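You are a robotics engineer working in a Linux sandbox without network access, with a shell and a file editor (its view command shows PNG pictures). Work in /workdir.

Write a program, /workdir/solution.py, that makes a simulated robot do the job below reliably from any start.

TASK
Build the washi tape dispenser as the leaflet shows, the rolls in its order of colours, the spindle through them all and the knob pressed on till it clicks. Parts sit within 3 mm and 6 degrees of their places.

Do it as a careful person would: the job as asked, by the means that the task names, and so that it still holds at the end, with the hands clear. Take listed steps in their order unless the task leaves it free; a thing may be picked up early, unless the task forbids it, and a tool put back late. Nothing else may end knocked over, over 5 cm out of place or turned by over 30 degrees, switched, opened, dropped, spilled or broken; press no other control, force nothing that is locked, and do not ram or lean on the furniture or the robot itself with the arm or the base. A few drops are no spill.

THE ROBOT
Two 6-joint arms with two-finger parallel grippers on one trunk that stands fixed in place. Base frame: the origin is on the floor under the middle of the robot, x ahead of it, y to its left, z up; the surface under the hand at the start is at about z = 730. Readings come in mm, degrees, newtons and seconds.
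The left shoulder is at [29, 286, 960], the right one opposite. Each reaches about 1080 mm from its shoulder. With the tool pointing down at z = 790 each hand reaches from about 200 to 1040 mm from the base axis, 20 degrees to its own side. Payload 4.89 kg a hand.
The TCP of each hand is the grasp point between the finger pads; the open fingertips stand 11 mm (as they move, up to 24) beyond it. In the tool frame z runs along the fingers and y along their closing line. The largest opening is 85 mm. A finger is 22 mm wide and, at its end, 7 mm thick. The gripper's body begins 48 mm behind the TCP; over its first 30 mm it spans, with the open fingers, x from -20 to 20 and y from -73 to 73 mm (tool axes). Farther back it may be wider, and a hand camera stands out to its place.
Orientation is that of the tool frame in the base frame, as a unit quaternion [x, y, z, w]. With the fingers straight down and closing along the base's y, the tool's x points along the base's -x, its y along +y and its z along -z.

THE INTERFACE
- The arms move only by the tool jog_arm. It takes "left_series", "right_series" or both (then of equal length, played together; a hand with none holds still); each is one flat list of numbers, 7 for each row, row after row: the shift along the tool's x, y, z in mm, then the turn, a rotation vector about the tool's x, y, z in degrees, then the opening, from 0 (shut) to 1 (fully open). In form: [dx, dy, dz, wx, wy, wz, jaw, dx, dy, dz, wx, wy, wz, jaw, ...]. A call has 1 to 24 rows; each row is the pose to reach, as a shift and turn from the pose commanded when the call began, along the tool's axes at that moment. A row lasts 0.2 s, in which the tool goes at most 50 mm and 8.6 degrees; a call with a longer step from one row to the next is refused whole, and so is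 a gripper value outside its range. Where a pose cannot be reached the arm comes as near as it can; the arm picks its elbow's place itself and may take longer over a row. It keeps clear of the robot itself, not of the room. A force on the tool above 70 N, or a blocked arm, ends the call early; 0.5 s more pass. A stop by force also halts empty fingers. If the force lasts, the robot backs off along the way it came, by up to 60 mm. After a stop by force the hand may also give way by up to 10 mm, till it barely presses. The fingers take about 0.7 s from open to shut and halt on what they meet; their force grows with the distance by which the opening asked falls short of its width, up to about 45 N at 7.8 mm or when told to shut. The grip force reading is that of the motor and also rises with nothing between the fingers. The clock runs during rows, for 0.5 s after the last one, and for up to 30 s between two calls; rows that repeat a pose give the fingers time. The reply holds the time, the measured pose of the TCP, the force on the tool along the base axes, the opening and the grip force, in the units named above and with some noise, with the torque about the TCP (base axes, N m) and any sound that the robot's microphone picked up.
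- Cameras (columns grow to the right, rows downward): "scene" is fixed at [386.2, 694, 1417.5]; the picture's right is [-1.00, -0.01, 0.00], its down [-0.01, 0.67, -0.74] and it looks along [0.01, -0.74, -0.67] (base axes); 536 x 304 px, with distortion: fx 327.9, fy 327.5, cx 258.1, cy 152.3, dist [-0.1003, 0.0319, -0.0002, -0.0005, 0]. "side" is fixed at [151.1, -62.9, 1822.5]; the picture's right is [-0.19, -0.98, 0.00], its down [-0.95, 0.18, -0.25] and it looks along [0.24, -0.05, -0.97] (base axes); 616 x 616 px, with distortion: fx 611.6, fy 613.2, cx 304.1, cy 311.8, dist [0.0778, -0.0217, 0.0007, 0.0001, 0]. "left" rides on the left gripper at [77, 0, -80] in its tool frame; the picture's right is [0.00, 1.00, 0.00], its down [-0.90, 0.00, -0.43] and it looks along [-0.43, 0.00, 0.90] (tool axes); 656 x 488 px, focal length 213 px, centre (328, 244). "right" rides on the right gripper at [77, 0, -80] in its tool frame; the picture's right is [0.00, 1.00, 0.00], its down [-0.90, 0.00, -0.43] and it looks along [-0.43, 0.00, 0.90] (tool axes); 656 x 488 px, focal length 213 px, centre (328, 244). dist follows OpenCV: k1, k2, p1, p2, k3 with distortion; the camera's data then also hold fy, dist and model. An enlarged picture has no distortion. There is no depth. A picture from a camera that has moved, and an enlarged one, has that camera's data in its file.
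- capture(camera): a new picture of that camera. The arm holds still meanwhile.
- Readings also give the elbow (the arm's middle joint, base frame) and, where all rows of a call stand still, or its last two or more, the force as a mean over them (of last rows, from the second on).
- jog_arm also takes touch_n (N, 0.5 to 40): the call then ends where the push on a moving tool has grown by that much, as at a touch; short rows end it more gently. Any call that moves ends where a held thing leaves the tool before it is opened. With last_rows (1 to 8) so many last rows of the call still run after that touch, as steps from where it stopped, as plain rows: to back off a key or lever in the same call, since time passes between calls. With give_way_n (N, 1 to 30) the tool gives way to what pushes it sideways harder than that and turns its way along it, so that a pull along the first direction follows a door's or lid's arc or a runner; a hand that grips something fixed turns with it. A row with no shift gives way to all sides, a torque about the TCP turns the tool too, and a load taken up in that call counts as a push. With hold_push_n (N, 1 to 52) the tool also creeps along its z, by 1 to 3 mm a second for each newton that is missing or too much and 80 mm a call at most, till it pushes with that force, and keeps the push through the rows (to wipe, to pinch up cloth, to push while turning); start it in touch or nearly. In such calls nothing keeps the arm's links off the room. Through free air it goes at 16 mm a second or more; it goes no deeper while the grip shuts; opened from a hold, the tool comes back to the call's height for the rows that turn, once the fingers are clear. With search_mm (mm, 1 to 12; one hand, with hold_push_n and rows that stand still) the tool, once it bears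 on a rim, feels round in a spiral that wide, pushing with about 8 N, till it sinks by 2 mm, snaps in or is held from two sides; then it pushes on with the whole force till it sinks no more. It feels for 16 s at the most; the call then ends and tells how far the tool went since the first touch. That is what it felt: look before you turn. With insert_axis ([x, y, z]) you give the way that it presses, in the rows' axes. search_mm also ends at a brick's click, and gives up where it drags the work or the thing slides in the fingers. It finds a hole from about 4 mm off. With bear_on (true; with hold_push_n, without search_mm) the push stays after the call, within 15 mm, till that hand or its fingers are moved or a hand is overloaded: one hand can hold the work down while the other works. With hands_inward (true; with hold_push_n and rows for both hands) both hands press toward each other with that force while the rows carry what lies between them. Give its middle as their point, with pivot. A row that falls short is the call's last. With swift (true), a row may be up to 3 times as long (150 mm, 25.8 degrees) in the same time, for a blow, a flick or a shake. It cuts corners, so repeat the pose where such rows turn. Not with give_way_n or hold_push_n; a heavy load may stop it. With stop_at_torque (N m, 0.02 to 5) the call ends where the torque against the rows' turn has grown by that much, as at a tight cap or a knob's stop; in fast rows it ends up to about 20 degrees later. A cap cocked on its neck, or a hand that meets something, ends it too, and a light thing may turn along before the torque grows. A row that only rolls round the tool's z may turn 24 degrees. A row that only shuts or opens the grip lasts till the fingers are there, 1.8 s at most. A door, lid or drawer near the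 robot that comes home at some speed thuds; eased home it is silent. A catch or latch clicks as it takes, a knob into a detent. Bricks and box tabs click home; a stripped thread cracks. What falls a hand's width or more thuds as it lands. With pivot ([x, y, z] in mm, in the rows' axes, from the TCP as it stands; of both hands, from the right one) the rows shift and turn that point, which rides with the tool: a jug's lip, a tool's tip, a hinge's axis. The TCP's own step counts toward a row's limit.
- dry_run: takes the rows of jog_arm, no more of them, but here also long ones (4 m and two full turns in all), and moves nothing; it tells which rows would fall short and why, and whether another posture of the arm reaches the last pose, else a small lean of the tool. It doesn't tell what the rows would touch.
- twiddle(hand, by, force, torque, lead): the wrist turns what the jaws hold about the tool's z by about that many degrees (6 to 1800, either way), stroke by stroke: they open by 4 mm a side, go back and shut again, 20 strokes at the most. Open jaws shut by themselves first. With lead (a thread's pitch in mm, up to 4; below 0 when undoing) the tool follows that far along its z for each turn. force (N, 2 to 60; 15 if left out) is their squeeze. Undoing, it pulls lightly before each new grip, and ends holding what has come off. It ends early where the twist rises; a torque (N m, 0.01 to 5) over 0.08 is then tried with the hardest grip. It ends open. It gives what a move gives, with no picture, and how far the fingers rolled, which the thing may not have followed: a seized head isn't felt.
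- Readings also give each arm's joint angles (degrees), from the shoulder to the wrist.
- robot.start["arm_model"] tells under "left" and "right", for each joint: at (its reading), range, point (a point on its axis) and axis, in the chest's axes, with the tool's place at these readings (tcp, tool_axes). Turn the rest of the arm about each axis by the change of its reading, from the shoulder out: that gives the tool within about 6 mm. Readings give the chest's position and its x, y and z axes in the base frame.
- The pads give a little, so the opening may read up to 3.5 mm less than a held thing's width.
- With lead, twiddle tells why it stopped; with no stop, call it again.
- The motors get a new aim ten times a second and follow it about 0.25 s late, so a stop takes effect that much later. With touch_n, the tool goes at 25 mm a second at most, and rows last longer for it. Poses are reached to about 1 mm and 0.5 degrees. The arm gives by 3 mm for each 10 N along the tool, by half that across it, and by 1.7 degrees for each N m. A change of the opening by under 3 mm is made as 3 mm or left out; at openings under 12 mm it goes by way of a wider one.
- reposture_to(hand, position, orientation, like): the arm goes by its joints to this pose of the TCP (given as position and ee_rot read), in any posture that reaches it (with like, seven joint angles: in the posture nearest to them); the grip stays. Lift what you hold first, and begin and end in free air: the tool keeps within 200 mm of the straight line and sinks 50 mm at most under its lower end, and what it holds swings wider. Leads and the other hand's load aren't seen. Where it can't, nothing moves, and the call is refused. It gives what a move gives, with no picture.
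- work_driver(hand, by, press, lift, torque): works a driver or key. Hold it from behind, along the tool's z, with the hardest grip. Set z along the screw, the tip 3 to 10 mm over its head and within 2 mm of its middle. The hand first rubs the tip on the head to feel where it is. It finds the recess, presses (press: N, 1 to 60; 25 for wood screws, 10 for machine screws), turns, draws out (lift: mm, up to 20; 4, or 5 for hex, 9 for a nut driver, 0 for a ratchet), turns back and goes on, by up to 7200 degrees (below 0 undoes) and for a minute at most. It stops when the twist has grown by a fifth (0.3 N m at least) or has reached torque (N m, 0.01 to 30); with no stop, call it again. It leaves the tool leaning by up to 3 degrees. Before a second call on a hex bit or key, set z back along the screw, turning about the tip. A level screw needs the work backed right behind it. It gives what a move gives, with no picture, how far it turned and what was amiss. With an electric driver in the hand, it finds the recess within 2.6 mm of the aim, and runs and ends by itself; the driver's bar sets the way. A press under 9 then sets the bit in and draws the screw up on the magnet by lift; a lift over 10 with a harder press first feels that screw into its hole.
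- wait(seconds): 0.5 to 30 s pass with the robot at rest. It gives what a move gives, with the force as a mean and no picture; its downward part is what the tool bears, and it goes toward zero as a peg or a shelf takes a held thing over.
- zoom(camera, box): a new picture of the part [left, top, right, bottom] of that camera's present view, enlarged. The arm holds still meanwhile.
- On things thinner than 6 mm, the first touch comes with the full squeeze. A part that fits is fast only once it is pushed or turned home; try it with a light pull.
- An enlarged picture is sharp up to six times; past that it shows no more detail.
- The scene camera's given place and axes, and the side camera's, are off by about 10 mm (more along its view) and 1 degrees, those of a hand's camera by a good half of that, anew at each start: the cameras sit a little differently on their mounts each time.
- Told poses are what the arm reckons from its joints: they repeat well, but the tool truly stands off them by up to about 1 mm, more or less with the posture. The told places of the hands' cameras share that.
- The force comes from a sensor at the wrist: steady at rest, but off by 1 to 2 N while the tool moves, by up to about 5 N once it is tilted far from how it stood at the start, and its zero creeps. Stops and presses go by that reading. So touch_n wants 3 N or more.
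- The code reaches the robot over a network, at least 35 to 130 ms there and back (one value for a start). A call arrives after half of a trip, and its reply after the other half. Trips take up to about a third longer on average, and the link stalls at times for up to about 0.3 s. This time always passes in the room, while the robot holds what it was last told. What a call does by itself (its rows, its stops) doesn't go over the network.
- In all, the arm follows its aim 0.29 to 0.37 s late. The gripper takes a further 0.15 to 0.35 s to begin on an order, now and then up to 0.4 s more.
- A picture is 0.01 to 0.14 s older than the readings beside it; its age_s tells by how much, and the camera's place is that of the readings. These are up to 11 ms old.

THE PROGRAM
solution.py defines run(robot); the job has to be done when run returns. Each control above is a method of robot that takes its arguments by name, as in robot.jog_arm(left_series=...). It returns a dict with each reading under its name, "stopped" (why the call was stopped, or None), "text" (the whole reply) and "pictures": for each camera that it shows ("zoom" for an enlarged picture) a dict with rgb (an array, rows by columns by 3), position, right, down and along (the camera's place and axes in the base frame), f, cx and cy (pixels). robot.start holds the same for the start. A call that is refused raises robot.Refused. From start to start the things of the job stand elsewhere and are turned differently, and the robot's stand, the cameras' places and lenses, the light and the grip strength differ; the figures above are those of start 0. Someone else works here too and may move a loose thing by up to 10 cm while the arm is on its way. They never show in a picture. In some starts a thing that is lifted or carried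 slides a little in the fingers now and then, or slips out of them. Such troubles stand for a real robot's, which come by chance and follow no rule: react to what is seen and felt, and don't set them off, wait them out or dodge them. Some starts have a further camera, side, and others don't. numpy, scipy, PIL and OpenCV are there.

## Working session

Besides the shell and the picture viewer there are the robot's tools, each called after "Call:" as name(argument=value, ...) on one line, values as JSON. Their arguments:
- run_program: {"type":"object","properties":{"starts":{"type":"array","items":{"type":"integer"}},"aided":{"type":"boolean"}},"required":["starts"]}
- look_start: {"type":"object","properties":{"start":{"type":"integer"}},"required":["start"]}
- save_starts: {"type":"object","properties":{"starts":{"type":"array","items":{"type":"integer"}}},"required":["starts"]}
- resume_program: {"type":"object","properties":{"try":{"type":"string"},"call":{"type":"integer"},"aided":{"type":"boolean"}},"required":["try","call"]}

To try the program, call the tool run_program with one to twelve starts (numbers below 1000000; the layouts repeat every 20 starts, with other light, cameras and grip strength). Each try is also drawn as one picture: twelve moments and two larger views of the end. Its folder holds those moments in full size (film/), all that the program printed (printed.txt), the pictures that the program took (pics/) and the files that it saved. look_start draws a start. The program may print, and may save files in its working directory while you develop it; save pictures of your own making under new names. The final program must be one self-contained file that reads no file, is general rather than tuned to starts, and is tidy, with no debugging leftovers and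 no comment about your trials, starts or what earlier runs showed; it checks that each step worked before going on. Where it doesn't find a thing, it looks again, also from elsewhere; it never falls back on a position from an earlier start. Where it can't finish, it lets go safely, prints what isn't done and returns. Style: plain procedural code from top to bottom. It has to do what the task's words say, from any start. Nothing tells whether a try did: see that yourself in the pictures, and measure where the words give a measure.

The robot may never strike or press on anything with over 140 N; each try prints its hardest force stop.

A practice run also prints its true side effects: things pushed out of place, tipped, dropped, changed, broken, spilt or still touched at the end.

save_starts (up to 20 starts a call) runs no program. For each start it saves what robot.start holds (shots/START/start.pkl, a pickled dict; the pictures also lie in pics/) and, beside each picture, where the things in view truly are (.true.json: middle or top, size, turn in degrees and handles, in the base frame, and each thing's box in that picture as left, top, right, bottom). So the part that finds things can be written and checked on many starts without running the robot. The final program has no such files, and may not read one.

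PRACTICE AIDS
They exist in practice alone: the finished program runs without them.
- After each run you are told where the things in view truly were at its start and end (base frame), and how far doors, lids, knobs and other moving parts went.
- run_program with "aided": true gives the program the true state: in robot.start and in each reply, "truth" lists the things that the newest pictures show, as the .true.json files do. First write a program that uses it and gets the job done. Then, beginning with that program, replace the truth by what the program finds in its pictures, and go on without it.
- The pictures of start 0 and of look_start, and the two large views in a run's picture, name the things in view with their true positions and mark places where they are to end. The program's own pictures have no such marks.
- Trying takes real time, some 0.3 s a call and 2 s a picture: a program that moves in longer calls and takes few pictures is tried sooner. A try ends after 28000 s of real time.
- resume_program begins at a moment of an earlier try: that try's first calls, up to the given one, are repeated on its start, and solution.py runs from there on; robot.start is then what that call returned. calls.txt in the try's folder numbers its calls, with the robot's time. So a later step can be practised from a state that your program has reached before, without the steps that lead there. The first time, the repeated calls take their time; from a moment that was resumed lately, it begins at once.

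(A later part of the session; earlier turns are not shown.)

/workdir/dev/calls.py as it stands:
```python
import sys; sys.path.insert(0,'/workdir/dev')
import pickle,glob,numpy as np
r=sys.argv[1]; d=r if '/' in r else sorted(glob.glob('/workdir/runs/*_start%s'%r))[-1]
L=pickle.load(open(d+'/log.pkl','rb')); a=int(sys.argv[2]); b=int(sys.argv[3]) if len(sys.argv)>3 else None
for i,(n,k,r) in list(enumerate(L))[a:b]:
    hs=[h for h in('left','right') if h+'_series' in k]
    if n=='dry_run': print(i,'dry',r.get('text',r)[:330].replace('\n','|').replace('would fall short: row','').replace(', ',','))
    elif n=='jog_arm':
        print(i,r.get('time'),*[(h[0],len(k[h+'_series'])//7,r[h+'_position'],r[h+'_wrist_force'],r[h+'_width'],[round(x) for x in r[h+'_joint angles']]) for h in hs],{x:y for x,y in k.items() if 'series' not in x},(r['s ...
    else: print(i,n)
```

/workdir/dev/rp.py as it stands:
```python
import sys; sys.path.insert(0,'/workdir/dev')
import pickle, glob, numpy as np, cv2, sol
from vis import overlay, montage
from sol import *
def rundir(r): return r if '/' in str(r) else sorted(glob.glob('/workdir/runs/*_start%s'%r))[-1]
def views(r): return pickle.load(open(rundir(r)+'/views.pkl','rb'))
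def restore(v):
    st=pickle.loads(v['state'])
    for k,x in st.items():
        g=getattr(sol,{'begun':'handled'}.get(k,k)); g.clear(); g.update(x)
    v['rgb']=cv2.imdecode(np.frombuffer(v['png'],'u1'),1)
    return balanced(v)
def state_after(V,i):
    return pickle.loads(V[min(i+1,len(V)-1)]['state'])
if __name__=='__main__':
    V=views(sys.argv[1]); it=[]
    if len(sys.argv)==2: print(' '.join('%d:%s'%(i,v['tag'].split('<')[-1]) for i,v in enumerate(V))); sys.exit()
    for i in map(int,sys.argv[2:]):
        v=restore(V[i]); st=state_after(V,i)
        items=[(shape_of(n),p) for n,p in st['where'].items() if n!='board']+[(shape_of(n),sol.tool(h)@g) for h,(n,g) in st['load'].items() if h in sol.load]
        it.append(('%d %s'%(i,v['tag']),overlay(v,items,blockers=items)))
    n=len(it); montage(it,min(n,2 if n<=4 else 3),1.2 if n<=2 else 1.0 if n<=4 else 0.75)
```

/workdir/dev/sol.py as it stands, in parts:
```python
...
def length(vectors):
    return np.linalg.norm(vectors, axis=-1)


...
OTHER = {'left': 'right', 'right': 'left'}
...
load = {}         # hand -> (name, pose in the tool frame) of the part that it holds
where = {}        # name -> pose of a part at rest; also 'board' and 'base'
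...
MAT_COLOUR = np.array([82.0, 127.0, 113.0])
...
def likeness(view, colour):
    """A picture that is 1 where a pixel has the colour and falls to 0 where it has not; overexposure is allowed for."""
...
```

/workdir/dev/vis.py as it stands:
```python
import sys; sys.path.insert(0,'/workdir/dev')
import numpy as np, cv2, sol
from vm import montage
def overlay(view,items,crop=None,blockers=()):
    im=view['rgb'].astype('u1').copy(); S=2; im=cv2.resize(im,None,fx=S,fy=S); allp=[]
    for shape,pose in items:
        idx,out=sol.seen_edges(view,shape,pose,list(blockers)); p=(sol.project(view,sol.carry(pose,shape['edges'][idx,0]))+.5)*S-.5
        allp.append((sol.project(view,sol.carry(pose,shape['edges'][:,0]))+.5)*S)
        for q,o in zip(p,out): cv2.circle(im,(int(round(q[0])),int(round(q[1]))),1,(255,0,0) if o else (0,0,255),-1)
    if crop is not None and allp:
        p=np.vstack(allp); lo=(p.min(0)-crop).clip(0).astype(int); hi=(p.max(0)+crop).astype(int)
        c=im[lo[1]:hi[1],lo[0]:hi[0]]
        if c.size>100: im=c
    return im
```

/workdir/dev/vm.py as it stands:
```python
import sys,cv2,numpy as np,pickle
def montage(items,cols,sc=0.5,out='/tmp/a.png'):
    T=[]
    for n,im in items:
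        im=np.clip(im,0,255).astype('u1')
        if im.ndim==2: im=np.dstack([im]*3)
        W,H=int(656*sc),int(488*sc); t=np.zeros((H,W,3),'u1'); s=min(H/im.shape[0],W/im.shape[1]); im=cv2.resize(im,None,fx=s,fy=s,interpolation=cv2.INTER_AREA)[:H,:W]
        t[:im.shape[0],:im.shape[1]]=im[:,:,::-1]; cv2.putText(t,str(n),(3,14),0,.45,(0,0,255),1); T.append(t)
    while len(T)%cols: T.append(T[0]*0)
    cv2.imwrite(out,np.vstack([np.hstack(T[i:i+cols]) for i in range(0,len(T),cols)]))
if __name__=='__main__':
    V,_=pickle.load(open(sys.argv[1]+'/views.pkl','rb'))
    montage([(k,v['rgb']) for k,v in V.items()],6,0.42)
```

```bash
cd /workdir; python3 dev/calls.py 2 392 440 | cut -c1-250; python3 dev/rp.py 2 69 70 74 76
```

```text
392 dry every row is in reach
393 585.6 ('r', 10, [514.1, -225.9, 808.9], [-0.1, 0.4, 0.3], 24.0, [0, 18, 0, 127, 145, 75, 89]) {} 
394 zoom
395 587.0 ('r', 1, [515.4, -224.9, 795.7], [0.5, -0.6, 0.1], 24.0, [0, 20, 0, 128, 148, 75, 90]) {} 
396 591.9 ('r', 20, [514.8, -145.4, 796.1], [0.4, -1.2, -0.2], 24.0, [10, 23, 0, 123, 149, 76, 100]) {'touch_n': 6} 
397 596.2 ('r', 18, [515.0, -76.1, 795.6], [1.1, -1.1, -0.5], 24.0, [17, 26, 0, 118, 149, 76, 108]) {'touch_n': 6} 
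398 597.5 ('r', 1, [515.1, -76.2, 795.8], [1.0, -0.6, 0.2], 38.4, [18, 27, 0, 118, 148, 76, 108]) {} 
399 599.1 ('r', 4, [515.0, -87.9, 844.6], [0.1, 0.5, -0.7], 38.4, [16, 20, 0, 117, 141, 76, 106]) {} 
400 dry every row is in reach
401 600.8 ('r', 4, [515.4, -139.6, 799.7], [-0.1, 0.8, 0.6], 0.0, [10, 23, 0, 122, 148, 75, 101]) {} 
402 605.3 ('r', 19, [515.6, -84.4, 799.5], [-0.3, -1.5, -0.1], 0.0, [16, 26, 0, 118, 148, 76, 107]) {'touch_n': 8} 
403 606.5 ('r', 2, [516.0, -99.1, 799.9], [-0.5, 0.5, 0.2], 0.0, [15, 25, 0, 120, 148, 75, 105]) {} 
404 dry every row is in reach
405 608.6 ('r', 6, [515.5, -110.6, 899.4], [0.4, 0.9, 0.2], 0.0, [20, 16, 0, 110, 125, 90, 110]) {} 
406 zoom
407 dry every row is in reach
408 612.6 ('r', 14, [420.6, -330.0, 929.9], [-0.4, 0.4, 0.3], 0.0, [-7, -12, 0, 133, 121, 90, -7]) {} 
409 dry every row is in reach
410 614.6 ('l', 5, [441.8, 354.5, 865.9], [-0.1, 0.4, 1.0], 50.8, [-10, -2, 0, 137, 135, 90, -11]) {} 
411 zoom
412 dry every row is in reach
413 618.6 ('l', 14, [382.2, 319.1, 803.7], [0.8, 0.4, 1.2], 47.6, [15, 12, 0, 147, 162, 120, 85]) {} 
414 zoom
415 dry every row is in reach
416 620.1 ('l', 1, [386.1, 317.4, 803.5], [0.4, 0.3, 0.6], 47.6, [16, 12, 0, 145, 156, 120, 91]) {} 
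417 623.3 ('l', 12, [390.2, 340.4, 764.8], [0.7, 0.2, 0.9], 47.6, [12, 22, 0, 147, 170, 120, 87]) {'touch_n': 5} 
418 625.2 ('l', 1, [390.2, 340.3, 765.0], [1.0, 0.1, 1.6], 34.0, [12, 22, 0, 147, 170, 120, 87]) {} 
419 626.8 ('l', 4, [390.1, 340.2, 794.6], [1.1, 0.5, -0.3], 34.0, [12, 14, 0, 146, 162, 120, 87]) {} 
420 zoom
421 dry every row is in reach
422 631.9 ('r', 20, [515.2, -105.1, 799.4], [0.6, 0.3, 0.2], 0.0, [14, 24, 0, 120, 148, 75, 104]) {} 
423 634.0 ('r', 7, [514.6, -84.2, 799.8], [1.2, -0.8, 1.0], 0.0, [16, 26, 0, 118, 148, 76, 107]) {'touch_n': 8} 
424 dry every row is in reach
425 637.9 ('l', 15, [515.2, 161.6, 794.6], [-1.0, 0.9, -0.6], 34.0, [-11, 32, 0, 131, 146, 32, 70]) {} 
426 zoom
427 639.3 ('l', 1, [514.4, 153.1, 795.6], [-0.8, 2.4, -0.7], 34.0, [-10, 32, 0, 131, 148, 32, 72]) {} 
428 641.6 ('l', 13, [513.6, 144.5, 794.9], [-0.9, 1.2, -1.3], 34.0, [-8, 32, 0, 131, 150, 32, 74]) {'touch_n': 4.0} stopped in row 9 (left hand): the force on the tool changed by as much
429 642.7 ('l', 2, [513.4, 151.9, 795.1], [-0.8, 0.3, -1.1], 34.0, [-10, 32, 0, 131, 148, 32, 72]) {} 
430 zoom
431 644.2 ('l', 1, [514.8, 151.1, 798.6], [-1.0, 0.4, -1.2], 34.0, [-8, 30, 0, 131, 151, 36, 77]) {} 
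432 647.1 ('l', 13, [514.1, 138.9, 798.6], [-1.0, 1.3, -1.0], 34.0, [-6, 31, 0, 131, 153, 36, 79]) {'touch_n': 4.0} stopped in row 11 (left hand): the force on the tool changed by as muc
433 648.3 ('l', 2, [514.4, 138.9, 798.5], [-0.5, 3.7, -1.4], 34.0, [-6, 31, 0, 131, 153, 36, 79]) ('r', 2, [515.0, -89.8, 800.1], [0.1, -4.2, 0.3], 0.0, [16, 25, 0, 118, 148, 77, 107]) {} 
434 649.4 ('l', 2, [514.3, 138.6, 797.9], [-1.3, 6.0, -1.3], 34.0, [-6, 31, 0, 131, 153, 36, 80]) ('r', 2, [515.0, -89.9, 800.2], [0.4, -4.7, 0.8], 0.0, [16, 25, 0, 118, 148, 77, 107]) {} 
435 650.6 ('l', 2, [514.7, 137.8, 798.1], [-1.2, 8.3, -1.5], 34.0, [-6, 31, 0, 130, 153, 36, 80]) ('r', 2, [515.1, -90.0, 800.2], [-0.2, -9.7, 3.0], 0.0, [16, 25, 0, 118, 148, 77, 107]) {} 
436 651.7 ('l', 2, [514.7, 137.6, 797.7], [-0.4, 11.3, -0.2], 34.0, [-6, 31, 0, 131, 153, 36, 80]) ('r', 2, [515.2, -90.1, 800.2], [-0.2, -10.3, 3.1], 0.0, [16, 25, 0, 118, 148, 77, 107]) {} 
437 652.9 ('l', 2, [515.1, 137.2, 797.5], [-1.9, 12.9, 0.6], 34.0, [-6, 31, 0, 130, 153, 36, 80]) ('r', 2, [515.2, -90.3, 800.3], [0.4, -11.2, 2.9], 0.0, [16, 25, 0, 118, 148, 77, 107]) {} 
438 654.0 ('l', 2, [515.1, 137.0, 797.6], [-1.3, 15.5, 0.9], 34.0, [-6, 31, 0, 130, 153, 36, 80]) ('r', 2, [515.3, -90.3, 800.3], [-0.3, -14.5, 3.3], 0.0, [16, 25, 0, 118, 147, 77, 107]) {} 
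439 655.1 ('l', 2, [515.1, 137.1, 797.6], [-1.0, 15.9, 1.1], 34.0, [-6, 31, 0, 130, 153, 36, 80]) ('r', 2, [515.4, -90.1, 800.4], [-0.9, -18.3, 3.5], 0.0, [16, 25, 0, 118, 147, 77, 107]) {} 
```

View /tmp/a.png

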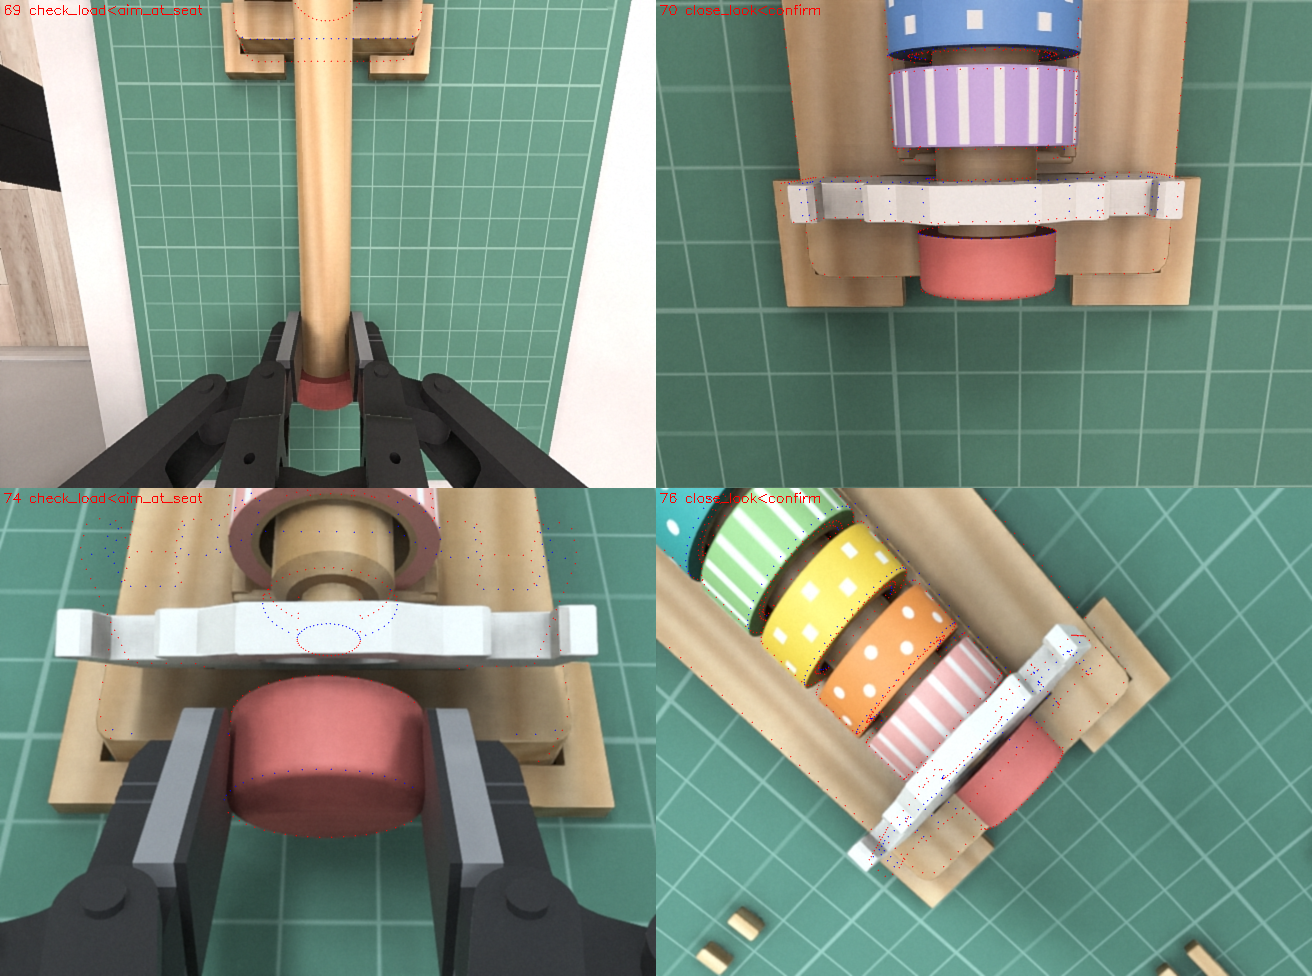

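```bash
cd /workdir; cat > /tmp/t2.py <<'E'
import pickle,sys
L=pickle.load(open('/workdir/runs/018_start2/log.pkl','rb'))
for i in range(421,436):
    n,kw,r=L[i]
    if n=='jog_arm': print(i,r['time'],r['right_position'],r['right_wrist_force'],r['left_position'],r['left_wrist_force'], [ [round(x,1) for x in v[-7:]] for k,v in kw.items() if 'series' in k])
print(L[428][2]['text'])
print(L[402][2]['text'])
E
python3 /tmp/t2.py; ls runs/018_start2 runs/018_start2/film; grep -c . runs/018_start2/calls.txt
```

```text
422 631.9 [515.2, -105.1, 799.4] [0.6, 0.3, 0.2] [390.3, 340.2, 794.6] [1.1, 0.5, 0.0] [[-95.0, 224.8, 130.1, -11.8, 11.8, 89.5, 0.0]]
423 634.0 [514.6, -84.2, 799.8] [1.2, -0.8, 1.0] [390.2, 340.2, 794.7] [1.2, 0.5, 0.3] [[20.4, 0.3, 5.0, -0.0, -0.0, 0.1, 0.0]]
425 637.9 [514.6, -84.3, 799.7] [1.1, -0.3, 0.0] [515.2, 161.6, 794.6] [-1.0, 0.9, -0.6] [[121.8, -164.6, -72.2, 4.4, 89.1, -15.7, 0.0]]
427 639.3 [514.8, -85.5, 799.5] [0.9, -3.3, -0.3] [514.4, 153.1, 795.6] [-0.8, 2.4, -0.7] [[5.6, 1.0, 7.8, 0.1, 0.2, -0.0, 0.0]]
428 641.6 [515.1, -88.1, 799.6] [0.3, -0.9, -0.3] [513.6, 144.5, 794.9] [-0.9, 1.2, -1.3] [[9.4, 0.2, 16.0, 0.0, 0.1, 0.0, 0.0]]
429 642.7 [515.1, -87.8, 799.5] [0.6, 0.3, -0.6] [513.4, 151.9, 795.1] [-0.8, 0.3, -1.1] [[-3.9, 0.0, -6.5, 0.0, 0.1, 0.0, 0.0]]
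431 644.2 [515.1, -87.8, 799.6] [0.7, 0.4, -0.6] [514.8, 151.1, 798.6] [-1.0, 0.4, -1.2] [[3.4, -0.4, -0.6, -0.1, -4.8, -0.1, 0.0]]
432 647.1 [515.0, -90.1, 800.0] [0.1, -1.0, -0.3] [514.1, 138.9, 798.6] [-1.0, 1.3, -1.0] [[10.5, 0.4, 14.9, -0.1, -0.0, 0.0, 0.0]]
433 648.3 [515.0, -89.8, 800.1] [0.1, -4.2, 0.3] [514.4, 138.9, 798.5] [-0.5, 3.7, -1.4] [[0.3, 0.0, 1.0, -0.0, -0.0, 0.0, 0.0], [0.6, -0.0, 0.3, 0.0, 0.0, 0.0, 0.0]]
434 649.4 [515.0, -89.9, 800.2] [0.4, -4.7, 0.8] [514.3, 138.6, 797.9] [-1.3, 6.0, -1.3] [[0.4, 0.0, 1.2, -0.0, -0.0, 0.0, 0.0], [0.5, -0.0, 0.2, 0.0, 0.0, 0.0, 0.0]]
435 650.6 [515.1, -90.0, 800.2] [-0.2, -9.7, 3.0] [514.7, 137.8, 798.1] [-1.2, 8.3, -1.5] [[0.3, 0.0, 0.9, -0.0, -0.0, 0.0, 0.0], [0.6, -0.0, 0.3, 0.0, 0.0, 0.0, 0.0]]
time: 641.6
left_position: [513.6, 144.5, 794.9]
left_ee_rot: [0.617, -0.613, 0.349, 0.349]
left_wrist_force: [-0.9, 1.2, -1.3]
left_torque: [-0.2, -0.12, 0.13]
left_width: 34.0
left_finger_force: 32.1
left_joint angles: [-8.5, 32.5, 0.0, 130.8, 149.7, 31.8, 74.2]
left_elbow: [287.1, 447.1, 1318.1]
right_position: [515.1, -88.1, 799.6]
right_ee_rot: [0.703, 0.7, 0.089, -0.09]
right_wrist_force: [0.3, -0.9, -0.3]
right_torque: [0.0, 0.05, 0.0]
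right_width: 0.0
right_finger_force: 22.5
right_joint angles: [16.2, 25.4, 0.0, 118.6, 148.1, 76.1, 106.9]
right_elbow: [232.9, -361.9, 1343.9]
left joints allow a turn about the tool's z of: [250.0, -100.0]
chest position: [-0.2, -0.1, 959.9]
chest axes: [[1.0, 0.0, 0.0], [0.0, 1.0, 0.0001], [0.0, -0.0001, 1.0]]
stopped in row 9 (left hand): the force on the tool changed by as much as was asked; the commanded pose now lies on the row's line, as far along as the tool got
time: 605.3
left_position: [421.3, 390.2, 929.7]
left_ee_rot: [0.001, 1.0, 0.0, 0.001]
left_wrist_force: [0.0, 0.6, 0.5]
left_torque: [-0.07, -0.01, 0.0]
left_width: 50.8
left_finger_force: 0.0
left_joint angles: [-17.0, -13.6, 0.0, 134.5, 121.0, 90.0, -17.1]
left_elbow: [-34.3, 384.0, 1372.9]
right_position: [515.6, -84.4, 799.5]
right_ee_rot: [0.702, 0.7, 0.093, -0.093]
right_wrist_force: [-0.3, -1.5, -0.1]
right_torque: [0.09, 0.0, 0.0]
right_width: 0.0
right_finger_force: 22.0
right_joint angles: [16.3, 25.6, 0.0, 118.5, 148.5, 75.6, 107.0]
right_elbow: [234.9, -361.9, 1342.9]
right joints allow a turn about the tool's z of: [60.0, -280.0]
chest position: [-0.2, 0.0, 959.9]
chest axes: [[1.0, 0.0, 0.0], [0.0, 1.0, 0.0], [0.0, 0.0, 1.0]]
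runs/018_start2:
calls.txt
film
film.png
log.pkl
pics
printed.txt
solution.py
trace.txt
views.pkl

runs/018_start2/film:
00_0s.png
01_41s.png
02_105s.png
03_152s.png
04_221s.png
05_308s.png
06_429s.png
07_596s.png
08_825s.png
09_965s.png
10_1129s.png
11_1310s.png
914
```

```bash
cd /workdir; python3 dev/rp.py 5 | tr ' ' '\n' | sed -n 62,100p | tr '\n' ' '; grep -nE "bar|rail" runs/018_start5/trace.txt | cut -c1-200; echo; grep -nE "bar|rail" runs/018_start16/trace.txt | cut -c1-200 | head -20; echo;  grep -nE "teal" runs/018_start4/trace.txt | cut -c1-200 | head -20
```

```text
61:aim_at_seat 62:confirm 63:confirm 64:take 65:hand_over 66:fit_roll 67:aim_at_seat 68:confirm 69:confirm 70:take 71:aim_at_seat 72:aim_at_seat 73:confirm 74:confirm 75:take 76:fit_knob 77:aim_at_seat 78:confirm 79:confirm 80:take 81:aim_at_seat 82:confirm 83:confirm 84:take 85:confirm 86:advance 87:confirm 88:take 89:confirm 90:advance 91:confirm 92:take 93:confirm 94:take 95:confirm 96:take 97:aim_at_seat 98:confirm 4:  survey rail 0.63 [358. 424. 744.]
5:  survey bar 0.62 [521. 353. 744.]
151:  confirm rail 0.79 [358.6 422.2 742.9] tilt 8 [-0.4  0.2 -1.1] t668 v79 c469
152:  hover rail 0.81 [358.6 422.2 742.9] tilt 8 [-0.4  0.2 -1.1] t671 v80 c472
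153:  took rail left 9.9 [ 0.3  0.2  0.1  0.1 -0.  -0.2] tilt 8
154:  bar width 9.9
155:  held rail 0.82 [ 0.   0.1 -0.1] [ 0.1  0.4 22.4] [ 0.3  0.  22.4]
157:  lower rail 0 [-0.2  0.5 -0.5] [0.4 0.1 1. ]
158:  confirm rail 0.86 [446.5  29.5 791.9] tilt 0 [-0.5 -0.5 -0.1] t694 v82 c489
159:  seated? rail [-0.5 -0.9 -0.5] [ 0.1 -0.1  0.2]
160:  confirm bar 0.86 [520.9 354.2 744.1] tilt 91 [-1.1 -0.8  0.1] t698 v83 c492
161:  hover bar 0.91 [521.  354.3 744.2] tilt 91 [-1.  -0.7  0.2] t701 v84 c495
162:  took bar left 12.0 [ 0.2  0.2 -0.2  0.1  0.1  0.3] tilt 2
163:  bar width 12.0
165:711 s: the bar slipped out of the fingers
166:  confirm bar 0.40 [443.3 353.4 786.7] tilt 103 [-26.7   8.4  42.7] t714 v85 c505
167:  confirm bar 0.94 [469.6 344.7 744.2] tilt 0 [-0.4 -0.3  0.2] t718 v87 c511
168:  seated? bar [ 88.6 314.2 -48.2] [-0.1 -0.1 89.6]
169:  hover bar 0.97 [469.5 344.6 744.1] tilt 0 [-0.5 -0.4  0.1] t722 v88 c514
170:  took bar left 9.9 [ 0.2 -0.1  0.   0.4  0.   0.1] tilt 0
171:  bar width 9.9
173:731 s: the bar slipped out of the fingers
174:  confirm bar 0.01 [424.7 191.9 833.1] tilt 31 [-23.3 -57.1  83.1] t733 v89 c524
175:  confirm bar 0.87 [445.9 249.2 747.4] tilt 90 [-2.1  0.2 -2.6] t737 v91 c530
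176:  seated? bar [ 64.9 218.7 -45. ] [-40.8  82.7  38.1]
177:  hover bar 0.80 [446.  249.3 747.6] tilt 90 [-2.   0.3 -2.4] t739 v92 c533
178:  took bar left 12.0 [-0.  -0.1  0.1  0.2  0.1  0.1] tilt 2
179:  bar width 12.0
180:  confirm bar 0.85 [435.1 361.8 747.3] tilt 84 [ 0.1 -0.2  1.3] t759 v93 c546
181:  seated? bar [ 54.1 331.3 -45.1] [ 66.6  62.9 -71.8]
182:  hover bar 0.93 [434.7 361.7 747. ] tilt 84 [-0.3 -0.3  1. ] t763 v94 c549
183:  took bar left 12.5 [-0.3  0.4 -0.3  0.  -0.2 -0. ] tilt 6
184:  bar width 12.5
185:  confirm bar 0.82 [434.5 376.6 746.7] tilt 171 [0.5 0.6 2.7] t783 v95 c562
186:  seated? bar [ 53.5 346.1 -45.7] [ 5.4 -8.9 88.7]
187:  hover bar 0.95 [433.2 376.  743.6] tilt 174 [-0.8  0.  -0.4] t786 v96 c565
188:  took bar left 9.9 [-0.4  0.3  0.4  0.   0.2 -0.3] tilt 6
189:  bar width 9.9
190:  held bar 0.77 [ 0.  -0.7 -0.1] [-0.4  0.4 22.7] [-0.4  0.  21.9]
192:  lower bar 0 [-0.1 -0.1 -2.1] [0.  0.8 0.2]
193:  confirm bar 0.83 [380.4  30.4 789.8] tilt 180 [-0.6  0.4 -2.2] t809 v98 c582
194:  seated? bar [-0.5  0.1 -2.2] [ 0.3  0.1 -0.1]

4:  survey rail 0.38 [611. 143. 740.]
5:  survey bar 0.82 [508.  72. 746.]
140:  confirm rail 0.88 [613.7 142.1 738.8] tilt 93 [-0.3  0.1  0.8] t670 v76 c451
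141:  hover rail 0.95 [613.3 141.2 737.9] tilt 90 [-0.7 -0.8 -0.1] t673 v77 c454
142:  took rail left 12.0 [-0.2  0.1 -0.2 -0.3 -0.1 -0.1] tilt 1
143:  bar width 12.0
144:682 s: there is no free spot for the rail
145:  bar width 12.0
146:682 s: there is no free spot for the rail
147:682 s: there is no free spot for the rail
148:  bar width 12.0
149:682 s: there is no free spot for the rail
150:682 s: there is no free spot for the rail
151:  bar width 12.0
152:682 s: there is no free spot for the rail
153:682 s: there is no free spot for the rail
154:  bar width 12.0
155:682 s: there is no free spot for the rail
156:682 s: there is no free spot for the rail
157:  bar width 12.0

12:  survey teal 0.52 [315.  31. 740.]
78:  confirm teal 0.93 [315.5  31.5 743.3] tilt 15 [ 0.5 -0.5  0.3] t391 v47 c262
79:  hover teal 0.91 [315.5  31.6 742.9] tilt 16 [ 0.5 -0.4 -0.1] t395 v48 c265
80:  took teal right 41.2 [ 0.1 -0.1 -0.  -0.1  0.3 -0.2] tilt 16
81:407 s: the teal cannot be made out in the fingers
82:409 s: the teal cannot be made out in the fingers
83:  confirm teal 0.91 [ 445.7 -199.1  745.6] tilt 0 [ 0.7 -0.1  0.6] t421 v51 c284
84:  seated? teal [ -19.  -160.7  -33.8] [-64.3  62.9   0. ]
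85:  hover teal 0.89 [ 445.8 -199.2  745.7] tilt 0 [ 0.8 -0.2  0.7] t424 v52 c287
86:  took teal right 41.6 [ 0.1  0.4  0.3 -0.1 -0.1 -0.2] tilt 0
87:435 s: the teal cannot be made out in the fingers
88:  confirm teal 0.90 [ 445.9 -199.9  745.5] tilt 0 [-0.1 -0.9  0.5] t447 v54 c303
89:  seated? teal [ -18.8 -161.4  -33.9] [-68.3  58.4   0. ]
90:  hover teal 0.86 [ 446.  -200.   746.2] tilt 0 [-0.  -1.   1.2] t450 v55 c306
91:  took teal right 41.2 [-0.5  0.   0.7 -0.1  0.2  0. ] tilt 0
92:462 s: the teal cannot be made out in the fingers
93:  confirm teal 0.91 [ 445.4 -199.8  745.9] tilt 0 [ 0.4 -0.8  0.9] t475 v57 c322
94:  seated? teal [ -19.3 -161.4  -33.5] [-64.7  62.5   0. ]
95:  hover teal 0.87 [ 445.4 -199.8  745.3] tilt 0 [ 0.4 -0.8  0.3] t478 v58 c325
96:  took teal right 41.2 [ 0.1 -0.6  0.1 -0.  -0.1 -0.1] tilt 0
```

```bash
cd /workdir; python3 dev/rp.py 4 | tr ' ' '\n' | sed -n 47,60p | tr '\n' ' '; cat > /tmp/t3.py <<'E'
import sys; sys.path.insert(0,'/workdir/dev')
from rp import *
V=views(4); it=[]
for i in (44,49,53):
    v=restore(V[i])
    it.append(('%d'%i,v['rgb'])); it.append(('bal',(v['image']*255).clip(0,255).astype('u1')))
    it.append(('lik',np.dstack([(likeness(v,'teal')*255).astype('u1')]*3)))
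montage(it,3,0.7)
E
python3 /tmp/t3.py
```

```text
46:confirm 47:confirm 48:take 49:hand_over 50:hand_over 51:confirm 52:take 53:hand_over 54:confirm 55:take 56:hand_over 57:confirm 58:take 59:hand_over 
```

View /tmp/a.png

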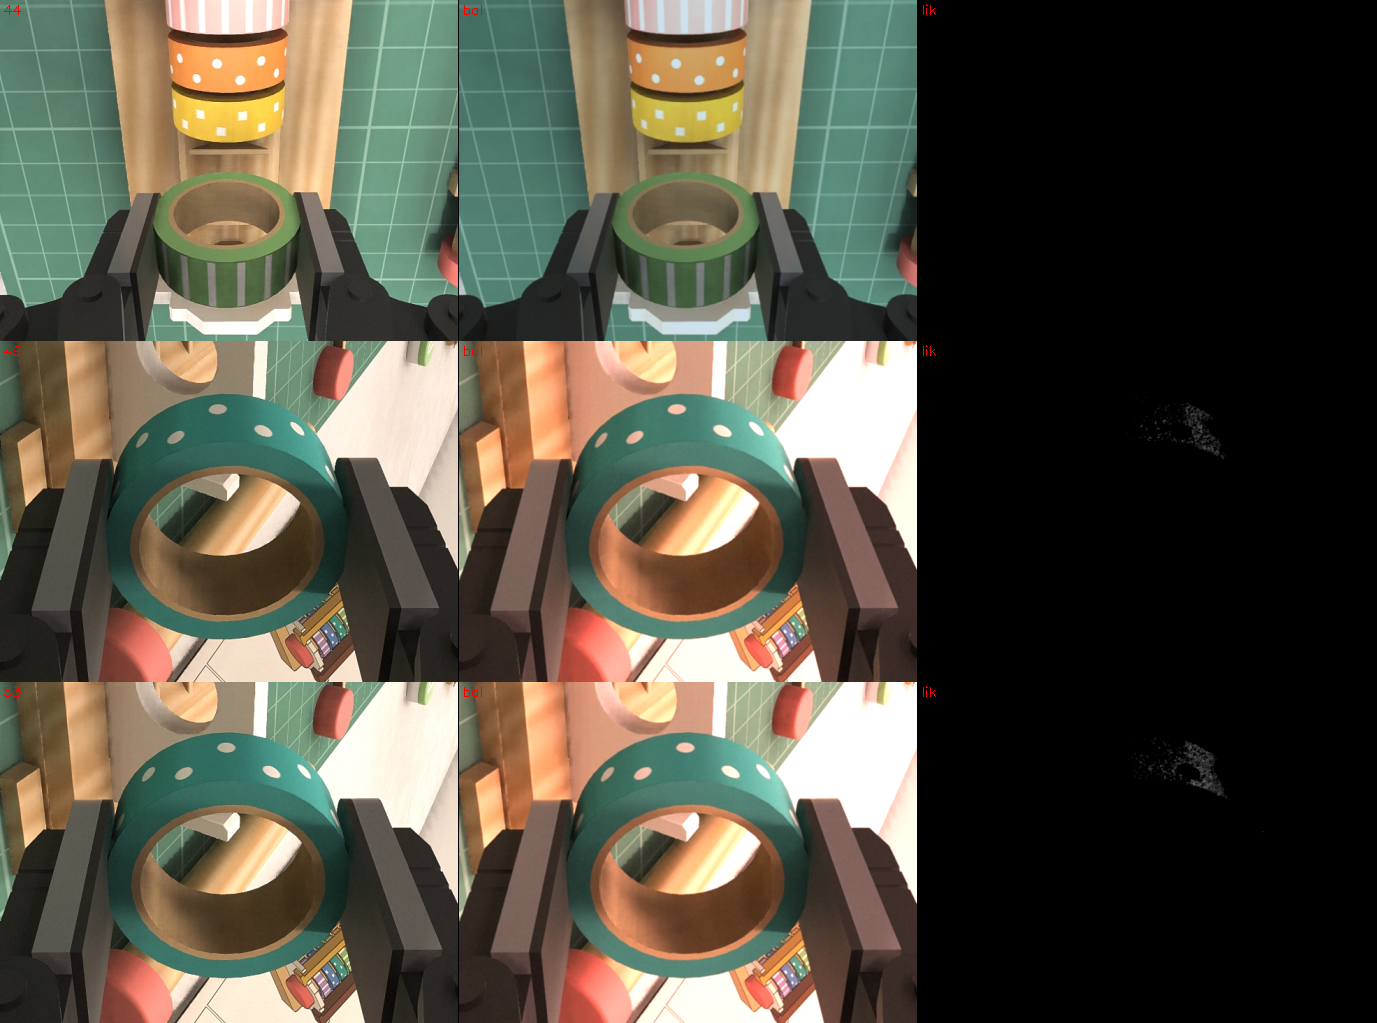

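```bash
cd /workdir; cat > /tmp/t4.py <<'E'
import sys; sys.path.insert(0,'/workdir/dev')
from rp import *
np.set_printoptions(precision=3,suppress=True,linewidth=200)
for r in sys.argv[1:]:
    V=views(r); T={'left':[],'right':[]}
    for i,v in enumerate(V):
        v=restore(v)
        raw=cv2.GaussianBlur(v['rgb'].astype(np.float32),(0,0),0.7)
        g=(v['image'][::40,::40].sum((0,1))/raw[::40,::40].sum((0,1)))
        col=MAT_COLOUR/255/g
        T[v['hand']].append((i,np.log(col[0]/col[1]),np.log(col[2]/col[1]),col[1]))
        del v['image'],v['burnt'],v['rgb']
    for h in T:
        a=np.array(T[h]); m=np.median(a[:,1:3],0); d=length(a[:,1:3]-m)
        print(r,h,m,'first',a[:5,1:3].mean(0),'pct',np.percentile(d,[50,80,95]),'G',np.percentile(a[:,3],[0,10,50,90,100]).round(),[(int(x[0]),V[int(x[0])]['tag'][-9:],round(float(e),2),int(x[3])) for x,e in zip(a,d) if e>0.07][:6])
E
python3 /tmp/t4.py 4 1 2 5 13 16 18 6
```

```text
4 left [-0.354 -0.165] first [-0.355 -0.164] pct [0.005 0.008 0.012] G [113. 118. 129. 144. 156.] []
4 right [-0.31  -0.214] first [-0.295 -0.218] pct [0.008 0.347 0.363] G [ 91. 104. 133. 145. 152.] [(49, 'hand_over', 0.35, 103), (50, 'hand_over', 0.35, 105), (53, 'hand_over', 0.34, 111), (56, 'hand_over', 0.35, 105), (59, 'hand_over', 0.36, 98), (62, 'hand_over', 0.35, 106)]
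1 left [-0.428 -0.055] first [-0.421 -0.054] pct [0.005 0.009 0.02 ] G [107. 116. 123. 138. 198.] [(73, 'k<confirm', 0.29, 197)]
1 right [-0.452 -0.066] first [-0.444 -0.065] pct [0.012 0.018 0.036] G [105. 119. 131. 147. 160.] []
2 left [-0.451 -0.101] first [-0.452 -0.1  ] pct [0.005 0.01  0.016] G [110. 121. 136. 147. 163.] [(105, '<fit_knob', 0.07, 128)]
2 right [-0.356 -0.144] first [-0.351 -0.142] pct [0.008 0.02  0.027] G [ 92. 113. 127. 138. 153.] []
5 left [-0.405 -0.077] first [-0.401 -0.076] pct [0.005 0.009 0.013] G [ 98. 104. 130. 146. 156.] []
5 right [-0.407 -0.089] first [-0.394 -0.086] pct [0.008 0.017 0.021] G [116. 124. 145. 157. 161.] []
13 left [-0.459 -0.068] first [-0.452 -0.066] pct [0.005 0.007 0.014] G [109. 116. 125. 137. 145.] []
13 right [-0.37  -0.119] first [-0.368 -0.117] pct [0.009 0.017 0.028] G [104. 112. 124. 141. 153.] []
16 left [-0.385 -0.131] first [-0.379 -0.13 ] pct [0.005 0.009 0.014] G [103. 109. 119. 135. 148.] []
16 right [-0.519 -0.073] first [-0.515 -0.071] pct [0.011 0.019 0.031] G [106. 110. 134. 145. 160.] []
18 left [-0.368 -0.111] first [-0.359 -0.108] pct [0.005 0.008 0.015] G [122. 131. 146. 163. 180.] []
18 right [-0.409 -0.1  ] first [-0.399 -0.098] pct [0.009 0.018 0.024] G [ 93. 107. 117. 125. 138.] []
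6 left [-0.444 -0.091] first [-0.442 -0.091] pct [0.004 0.007 0.012] G [104. 120. 134. 151. 162.] []
6 right [-0.412 -0.109] first [-0.401 -0.105] pct [0.009 0.017 0.023] G [100. 112. 125. 136. 149.] []
```

```bash
cd /workdir; cat > /tmp/t5.py <<'E'
import sys; sys.path.insert(0,'/workdir/dev')
from rp import *
np.set_printoptions(precision=1,suppress=True,linewidth=200)
V=views(16); print(len(V),V[-1]['tag']); v=restore(V[-1])
L=pickle.load(open(rundir(16)+'/log.pkl','rb'))
for i in range(452,len(L)): print(i,L[i][0],L[i][2].get('left_position'),L[i][2].get('text','')[:100].replace('\n',' ') if L[i][0]=='dry_run' else '')
print({k:p[:3,3].round() for k,p in sol.where.items()})
E
python3 /tmp/t5.py; python3 dev/calls.py 5 495 530 | cut -c1-200
```

```text
78 close_look<take
452 dry_run None every row is in reach
453 jog_arm [610.0, 161.7, 808.9] 
454 zoom None 
455 dry_run None every row is in reach
456 jog_arm [614.6, 157.3, 807.3] 
457 jog_arm [614.2, 156.5, 762.4] 
458 jog_arm [614.2, 156.5, 762.3] 
459 jog_arm [614.3, 156.8, 792.2] 
460 dry_run None every row is in reach
461 jog_arm [419.7, 189.0, 930.4] 
{'board': array([ 414., -171.,  738.]), 'base': array([ 414., -172.,  738.]), 'rail': array([614., 142., 739.]), 'bar': array([508.,  72., 746.]), 'left cheek': array([414., -94., 779.]), 'right cheek': array([ 414., -247.,  780.]), 'pink': array([ 414., -113.,  777.]), 'orange': array([ 414., -132.,  777.]), 'yellow': array([ 414., -151.,  777.]), 'green': array([ 413., -171.,  778.]), 'teal': array([ 414., -191.,  778.]), 'blue': array([ 414., -210.,  778.]), 'purple': array([ 413., -228.,  778.]), 'spindle': array([ 414., -175.,  778.]), 'knob': array([415., -83., 778.])}
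495 zoom
496 dry every row is in reach
497 702.3 ('l', 1, [508.5, 358.4, 810.9], [0.3, 0.1, 0.6], 24.8, [-10, 14, 0, 129, 142, 90, -22]) {} 
498 705.3 ('l', 12, [507.2, 357.3, 766.0], [0.3, 0.5, 0.8], 24.8, [-9, 21, 0, 131, 150, 90, -21]) {'touch_n': 5} 
499 706.8 ('l', 1, [507.2, 357.3, 766.0], [0.6, 0.5, 0.6], 12.0, [-9, 21, 0, 131, 150, 90, -21]) {} 
500 708.2 ('l', 4, [507.4, 357.3, 796.3], [0.7, 0.3, -1.0], 12.0, [-9, 17, 0, 130, 145, 90, -21]) {} 
501 dry every row is in reach
502 710.7 ('l', 8, [428.4, 382.5, 798.0], [1.3, 3.4, -2.1], 0.0, [-39, 14, 0, 139, 122, 58, -50]) {} stopped in row 8 (left hand): the held thing left the tool; the comman
503 dry every row is in reach
504 713.9 ('l', 12, [476.9, 334.2, 902.4], [0.2, 0.7, 0.3], 0.0, [-7, -1, 0, 129, 128, 90, -52]) {} 
505 zoom
506 dry every row is in reach
507 715.8 ('l', 3, [465.4, 344.3, 948.6], [0.9, 1.0, 0.4], 0.0, [-8, -7, 0, 126, 119, 90, -54]) {} 
508 capture
509 dry every row is in reach
510 718.2 ('l', 6, [503.2, 311.6, 863.8], [0.3, 0.9, 0.7], 0.0, [-3, 8, 0, 127, 134, 90, -48]) {} 
511 zoom
512 dry every row is in reach
513 721.5 ('l', 10, [469.3, 344.7, 810.6], [0.6, 0.6, 0.9], 24.8, [-8, 10, 0, 136, 146, 90, -9]) {} 
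514 zoom
515 dry every row is in reach
516 723.1 ('l', 1, [469.3, 344.8, 810.8], [0.5, 0.5, 0.6], 24.8, [-8, 10, 0, 136, 146, 90, -9]) {} 
517 726.2 ('l', 12, [469.7, 344.7, 765.6], [0.2, 1.0, 0.6], 24.8, [-8, 18, 0, 138, 156, 90, -8]) {'touch_n': 5} 
518 727.7 ('l', 1, [469.7, 344.7, 765.6], [0.6, 1.2, 0.6], 9.9, [-8, 18, 0, 138, 156, 90, -8]) {} 
519 728.9 ('l', 3, [469.0, 344.6, 795.4], [0.8, 0.6, -0.2], 9.9, [-8, 13, 0, 137, 149, 90, -8]) {} 
520 dry every row is in reach
521 731.3 ('l', 15, [427.1, 192.9, 853.6], [0.2, 1.1, 0.3], 0.0, [14, 6, 0, 131, 137, 90, -31]) {} stopped in row 9 (left hand): the held thing left the tool; the comman
522 dry every row is in reach
523 733.1 ('l', 5, [459.8, 159.9, 951.8], [0.6, 1.3, 0.3], 0.0, [17, 2, 0, 117, 119, 90, -28]) {} 
524 zoom
525 dry every row is in reach
526 734.7 ('l', 2, [450.9, 169.1, 948.8], [0.2, 0.2, 0.6], 0.0, [16, 1, 0, 119, 120, 90, -29]) {} 
527 capture
528 dry every row is in reach
529 737.2 ('l', 6, [479.0, 217.7, 863.9], [0.3, 0.8, 0.7], 0.0, [9, 9, 0, 126, 134, 90, -36]) {} 
```

View /workdir/runs/018_start16/film.png

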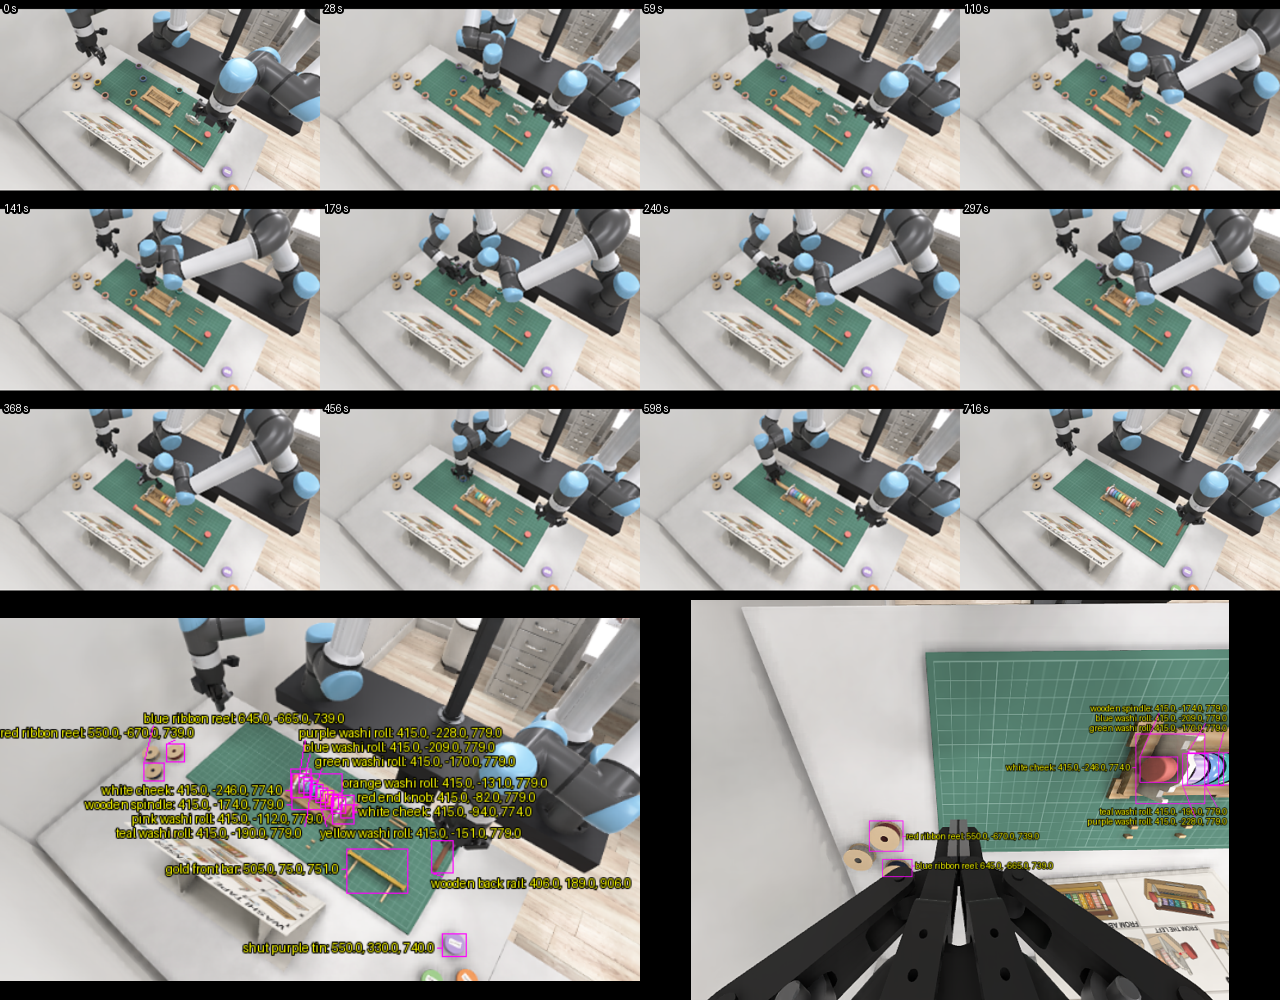

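```bash
cd /workdir
cat > /tmp/t6.py <<'E'
import pickle,sys
for s in (1,5,13,18,6):
    L=pickle.load(open('/workdir/runs/018_start%d/log.pkl'%s,'rb'))
    T=[r['truth'] for n,k,r in L if 'truth' in r][-1]
    if s==1: print(T[0]); print(T[-1])
    print(s,[(t['name'][:9],{k:v for k,v in t.items() if 'tilt' in k or 'lean' in k}) for t in T if 'cheek' in t['name'] or 'bar' in t['name'] or 'knob' in t['name'] or 'pink' in t['name']])
E
python3 /tmp/t6.py; cat dev/calls.py; cat dev/vis.py | head -30
```

```text
{'name': 'white cheek', 'centre': [814.0, -45.0, 774.0], 'size': [8.0, 88.0, 57.0], 'yaw': 90.0, 'tilt': 0, 'foot_top_z': [746.0, 803.0]}
{'name': 'white ribbon reel', 'centre': [1002.0, -532.0, 739.0], 'size': [56.0, 56.0, 18.0], 'yaw': -90.0, 'tilt': 0, 'foot_top_z': [730.0, 748.0]}
1 [('white che', {'tilt': 0}), ('white che', {'tilt': 0}), ('pink wash', {'tilt': 90}), ('gold fron', {'tilt': 0}), ('red end k', {'tilt': 90})]
5 [('white che', {'tilt': 0}), ('white che', {'tilt': 0}), ('pink wash', {'tilt': 90}), ('gold fron', {'tilt': 180}), ('red end k', {'tilt': 90})]
13 [('white che', {'tilt': 0}), ('white che', {'tilt': 0}), ('pink wash', {'tilt': 90}), ('gold fron', {'tilt': 0}), ('red end k', {'tilt': 90})]
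18 [('white che', {'tilt': 0}), ('white che', {'tilt': 0}), ('pink wash', {'tilt': 90}), ('gold fron', {'tilt': 0}), ('red end k', {'tilt': 90})]
6 [('white che', {'tilt': 0}), ('white che', {'tilt': 0}), ('pink wash', {'tilt': 90}), ('gold fron', {'tilt': 0}), ('red end k', {'tilt': 90})]
import sys; sys.path.insert(0,'/workdir/dev')
import pickle,glob,numpy as np
r=sys.argv[1]; d=r if '/' in r else sorted(glob.glob('/workdir/runs/*_start%s'%r))[-1]
L=pickle.load(open(d+'/log.pkl','rb')); a=int(sys.argv[2]); b=int(sys.argv[3]) if len(sys.argv)>3 else None
for i,(n,k,r) in list(enumerate(L))[a:b]:
    hs=[h for h in('left','right') if h+'_series' in k]
    if n=='dry_run': print(i,'dry',r.get('text',r)[:330].replace('\n','|').replace('would fall short: row','').replace(', ',','))
    elif n=='jog_arm':
        print(i,r.get('time'),*[(h[0],len(k[h+'_series'])//7,r[h+'_position'],r[h+'_wrist_force'],r[h+'_width'],[round(x) for x in r[h+'_joint angles']]) for h in hs],{x:y for x,y in k.items() if 'series' not in x},(r['stopped'] or '')[:70])
    else: print(i,n)
import sys; sys.path.insert(0,'/workdir/dev')
import numpy as np, cv2, sol
from vm import montage
def overlay(view,items,crop=None,blockers=()):
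    im=view['rgb'].astype('u1').copy(); S=2; im=cv2.resize(im,None,fx=S,fy=S); allp=[]
    for shape,pose in items:
        idx,out=sol.seen_edges(view,shape,pose,list(blockers)); p=(sol.project(view,sol.carry(pose,shape['edges'][idx,0]))+.5)*S-.5
        allp.append((sol.project(view,sol.carry(pose,shape['edges'][:,0]))+.5)*S)
        for q,o in zip(p,out): cv2.circle(im,(int(round(q[0])),int(round(q[1]))),1,(255,0,0) if o else (0,0,255),-1)
    if crop is not None and allp:
        p=np.vstack(allp); lo=(p.min(0)-crop).clip(0).astype(int); hi=(p.max(0)+crop).astype(int)
        c=im[lo[1]:hi[1],lo[0]:hi[0]]
        if c.size>100: im=c
    return im
```

```bash
cd /workdir; cat > /tmp/t3.py <<'E'
import sys; sys.path.insert(0,'/workdir/dev')
from rp import *
V=views(5); it=[]
for i in (83,84,87,88,96,98):
    v=restore(V[i])
    it.append(('%d'%i,v['rgb']))
montage(it,3,0.8)
E
python3 /tmp/t3.py
```

```text
(no output)
```

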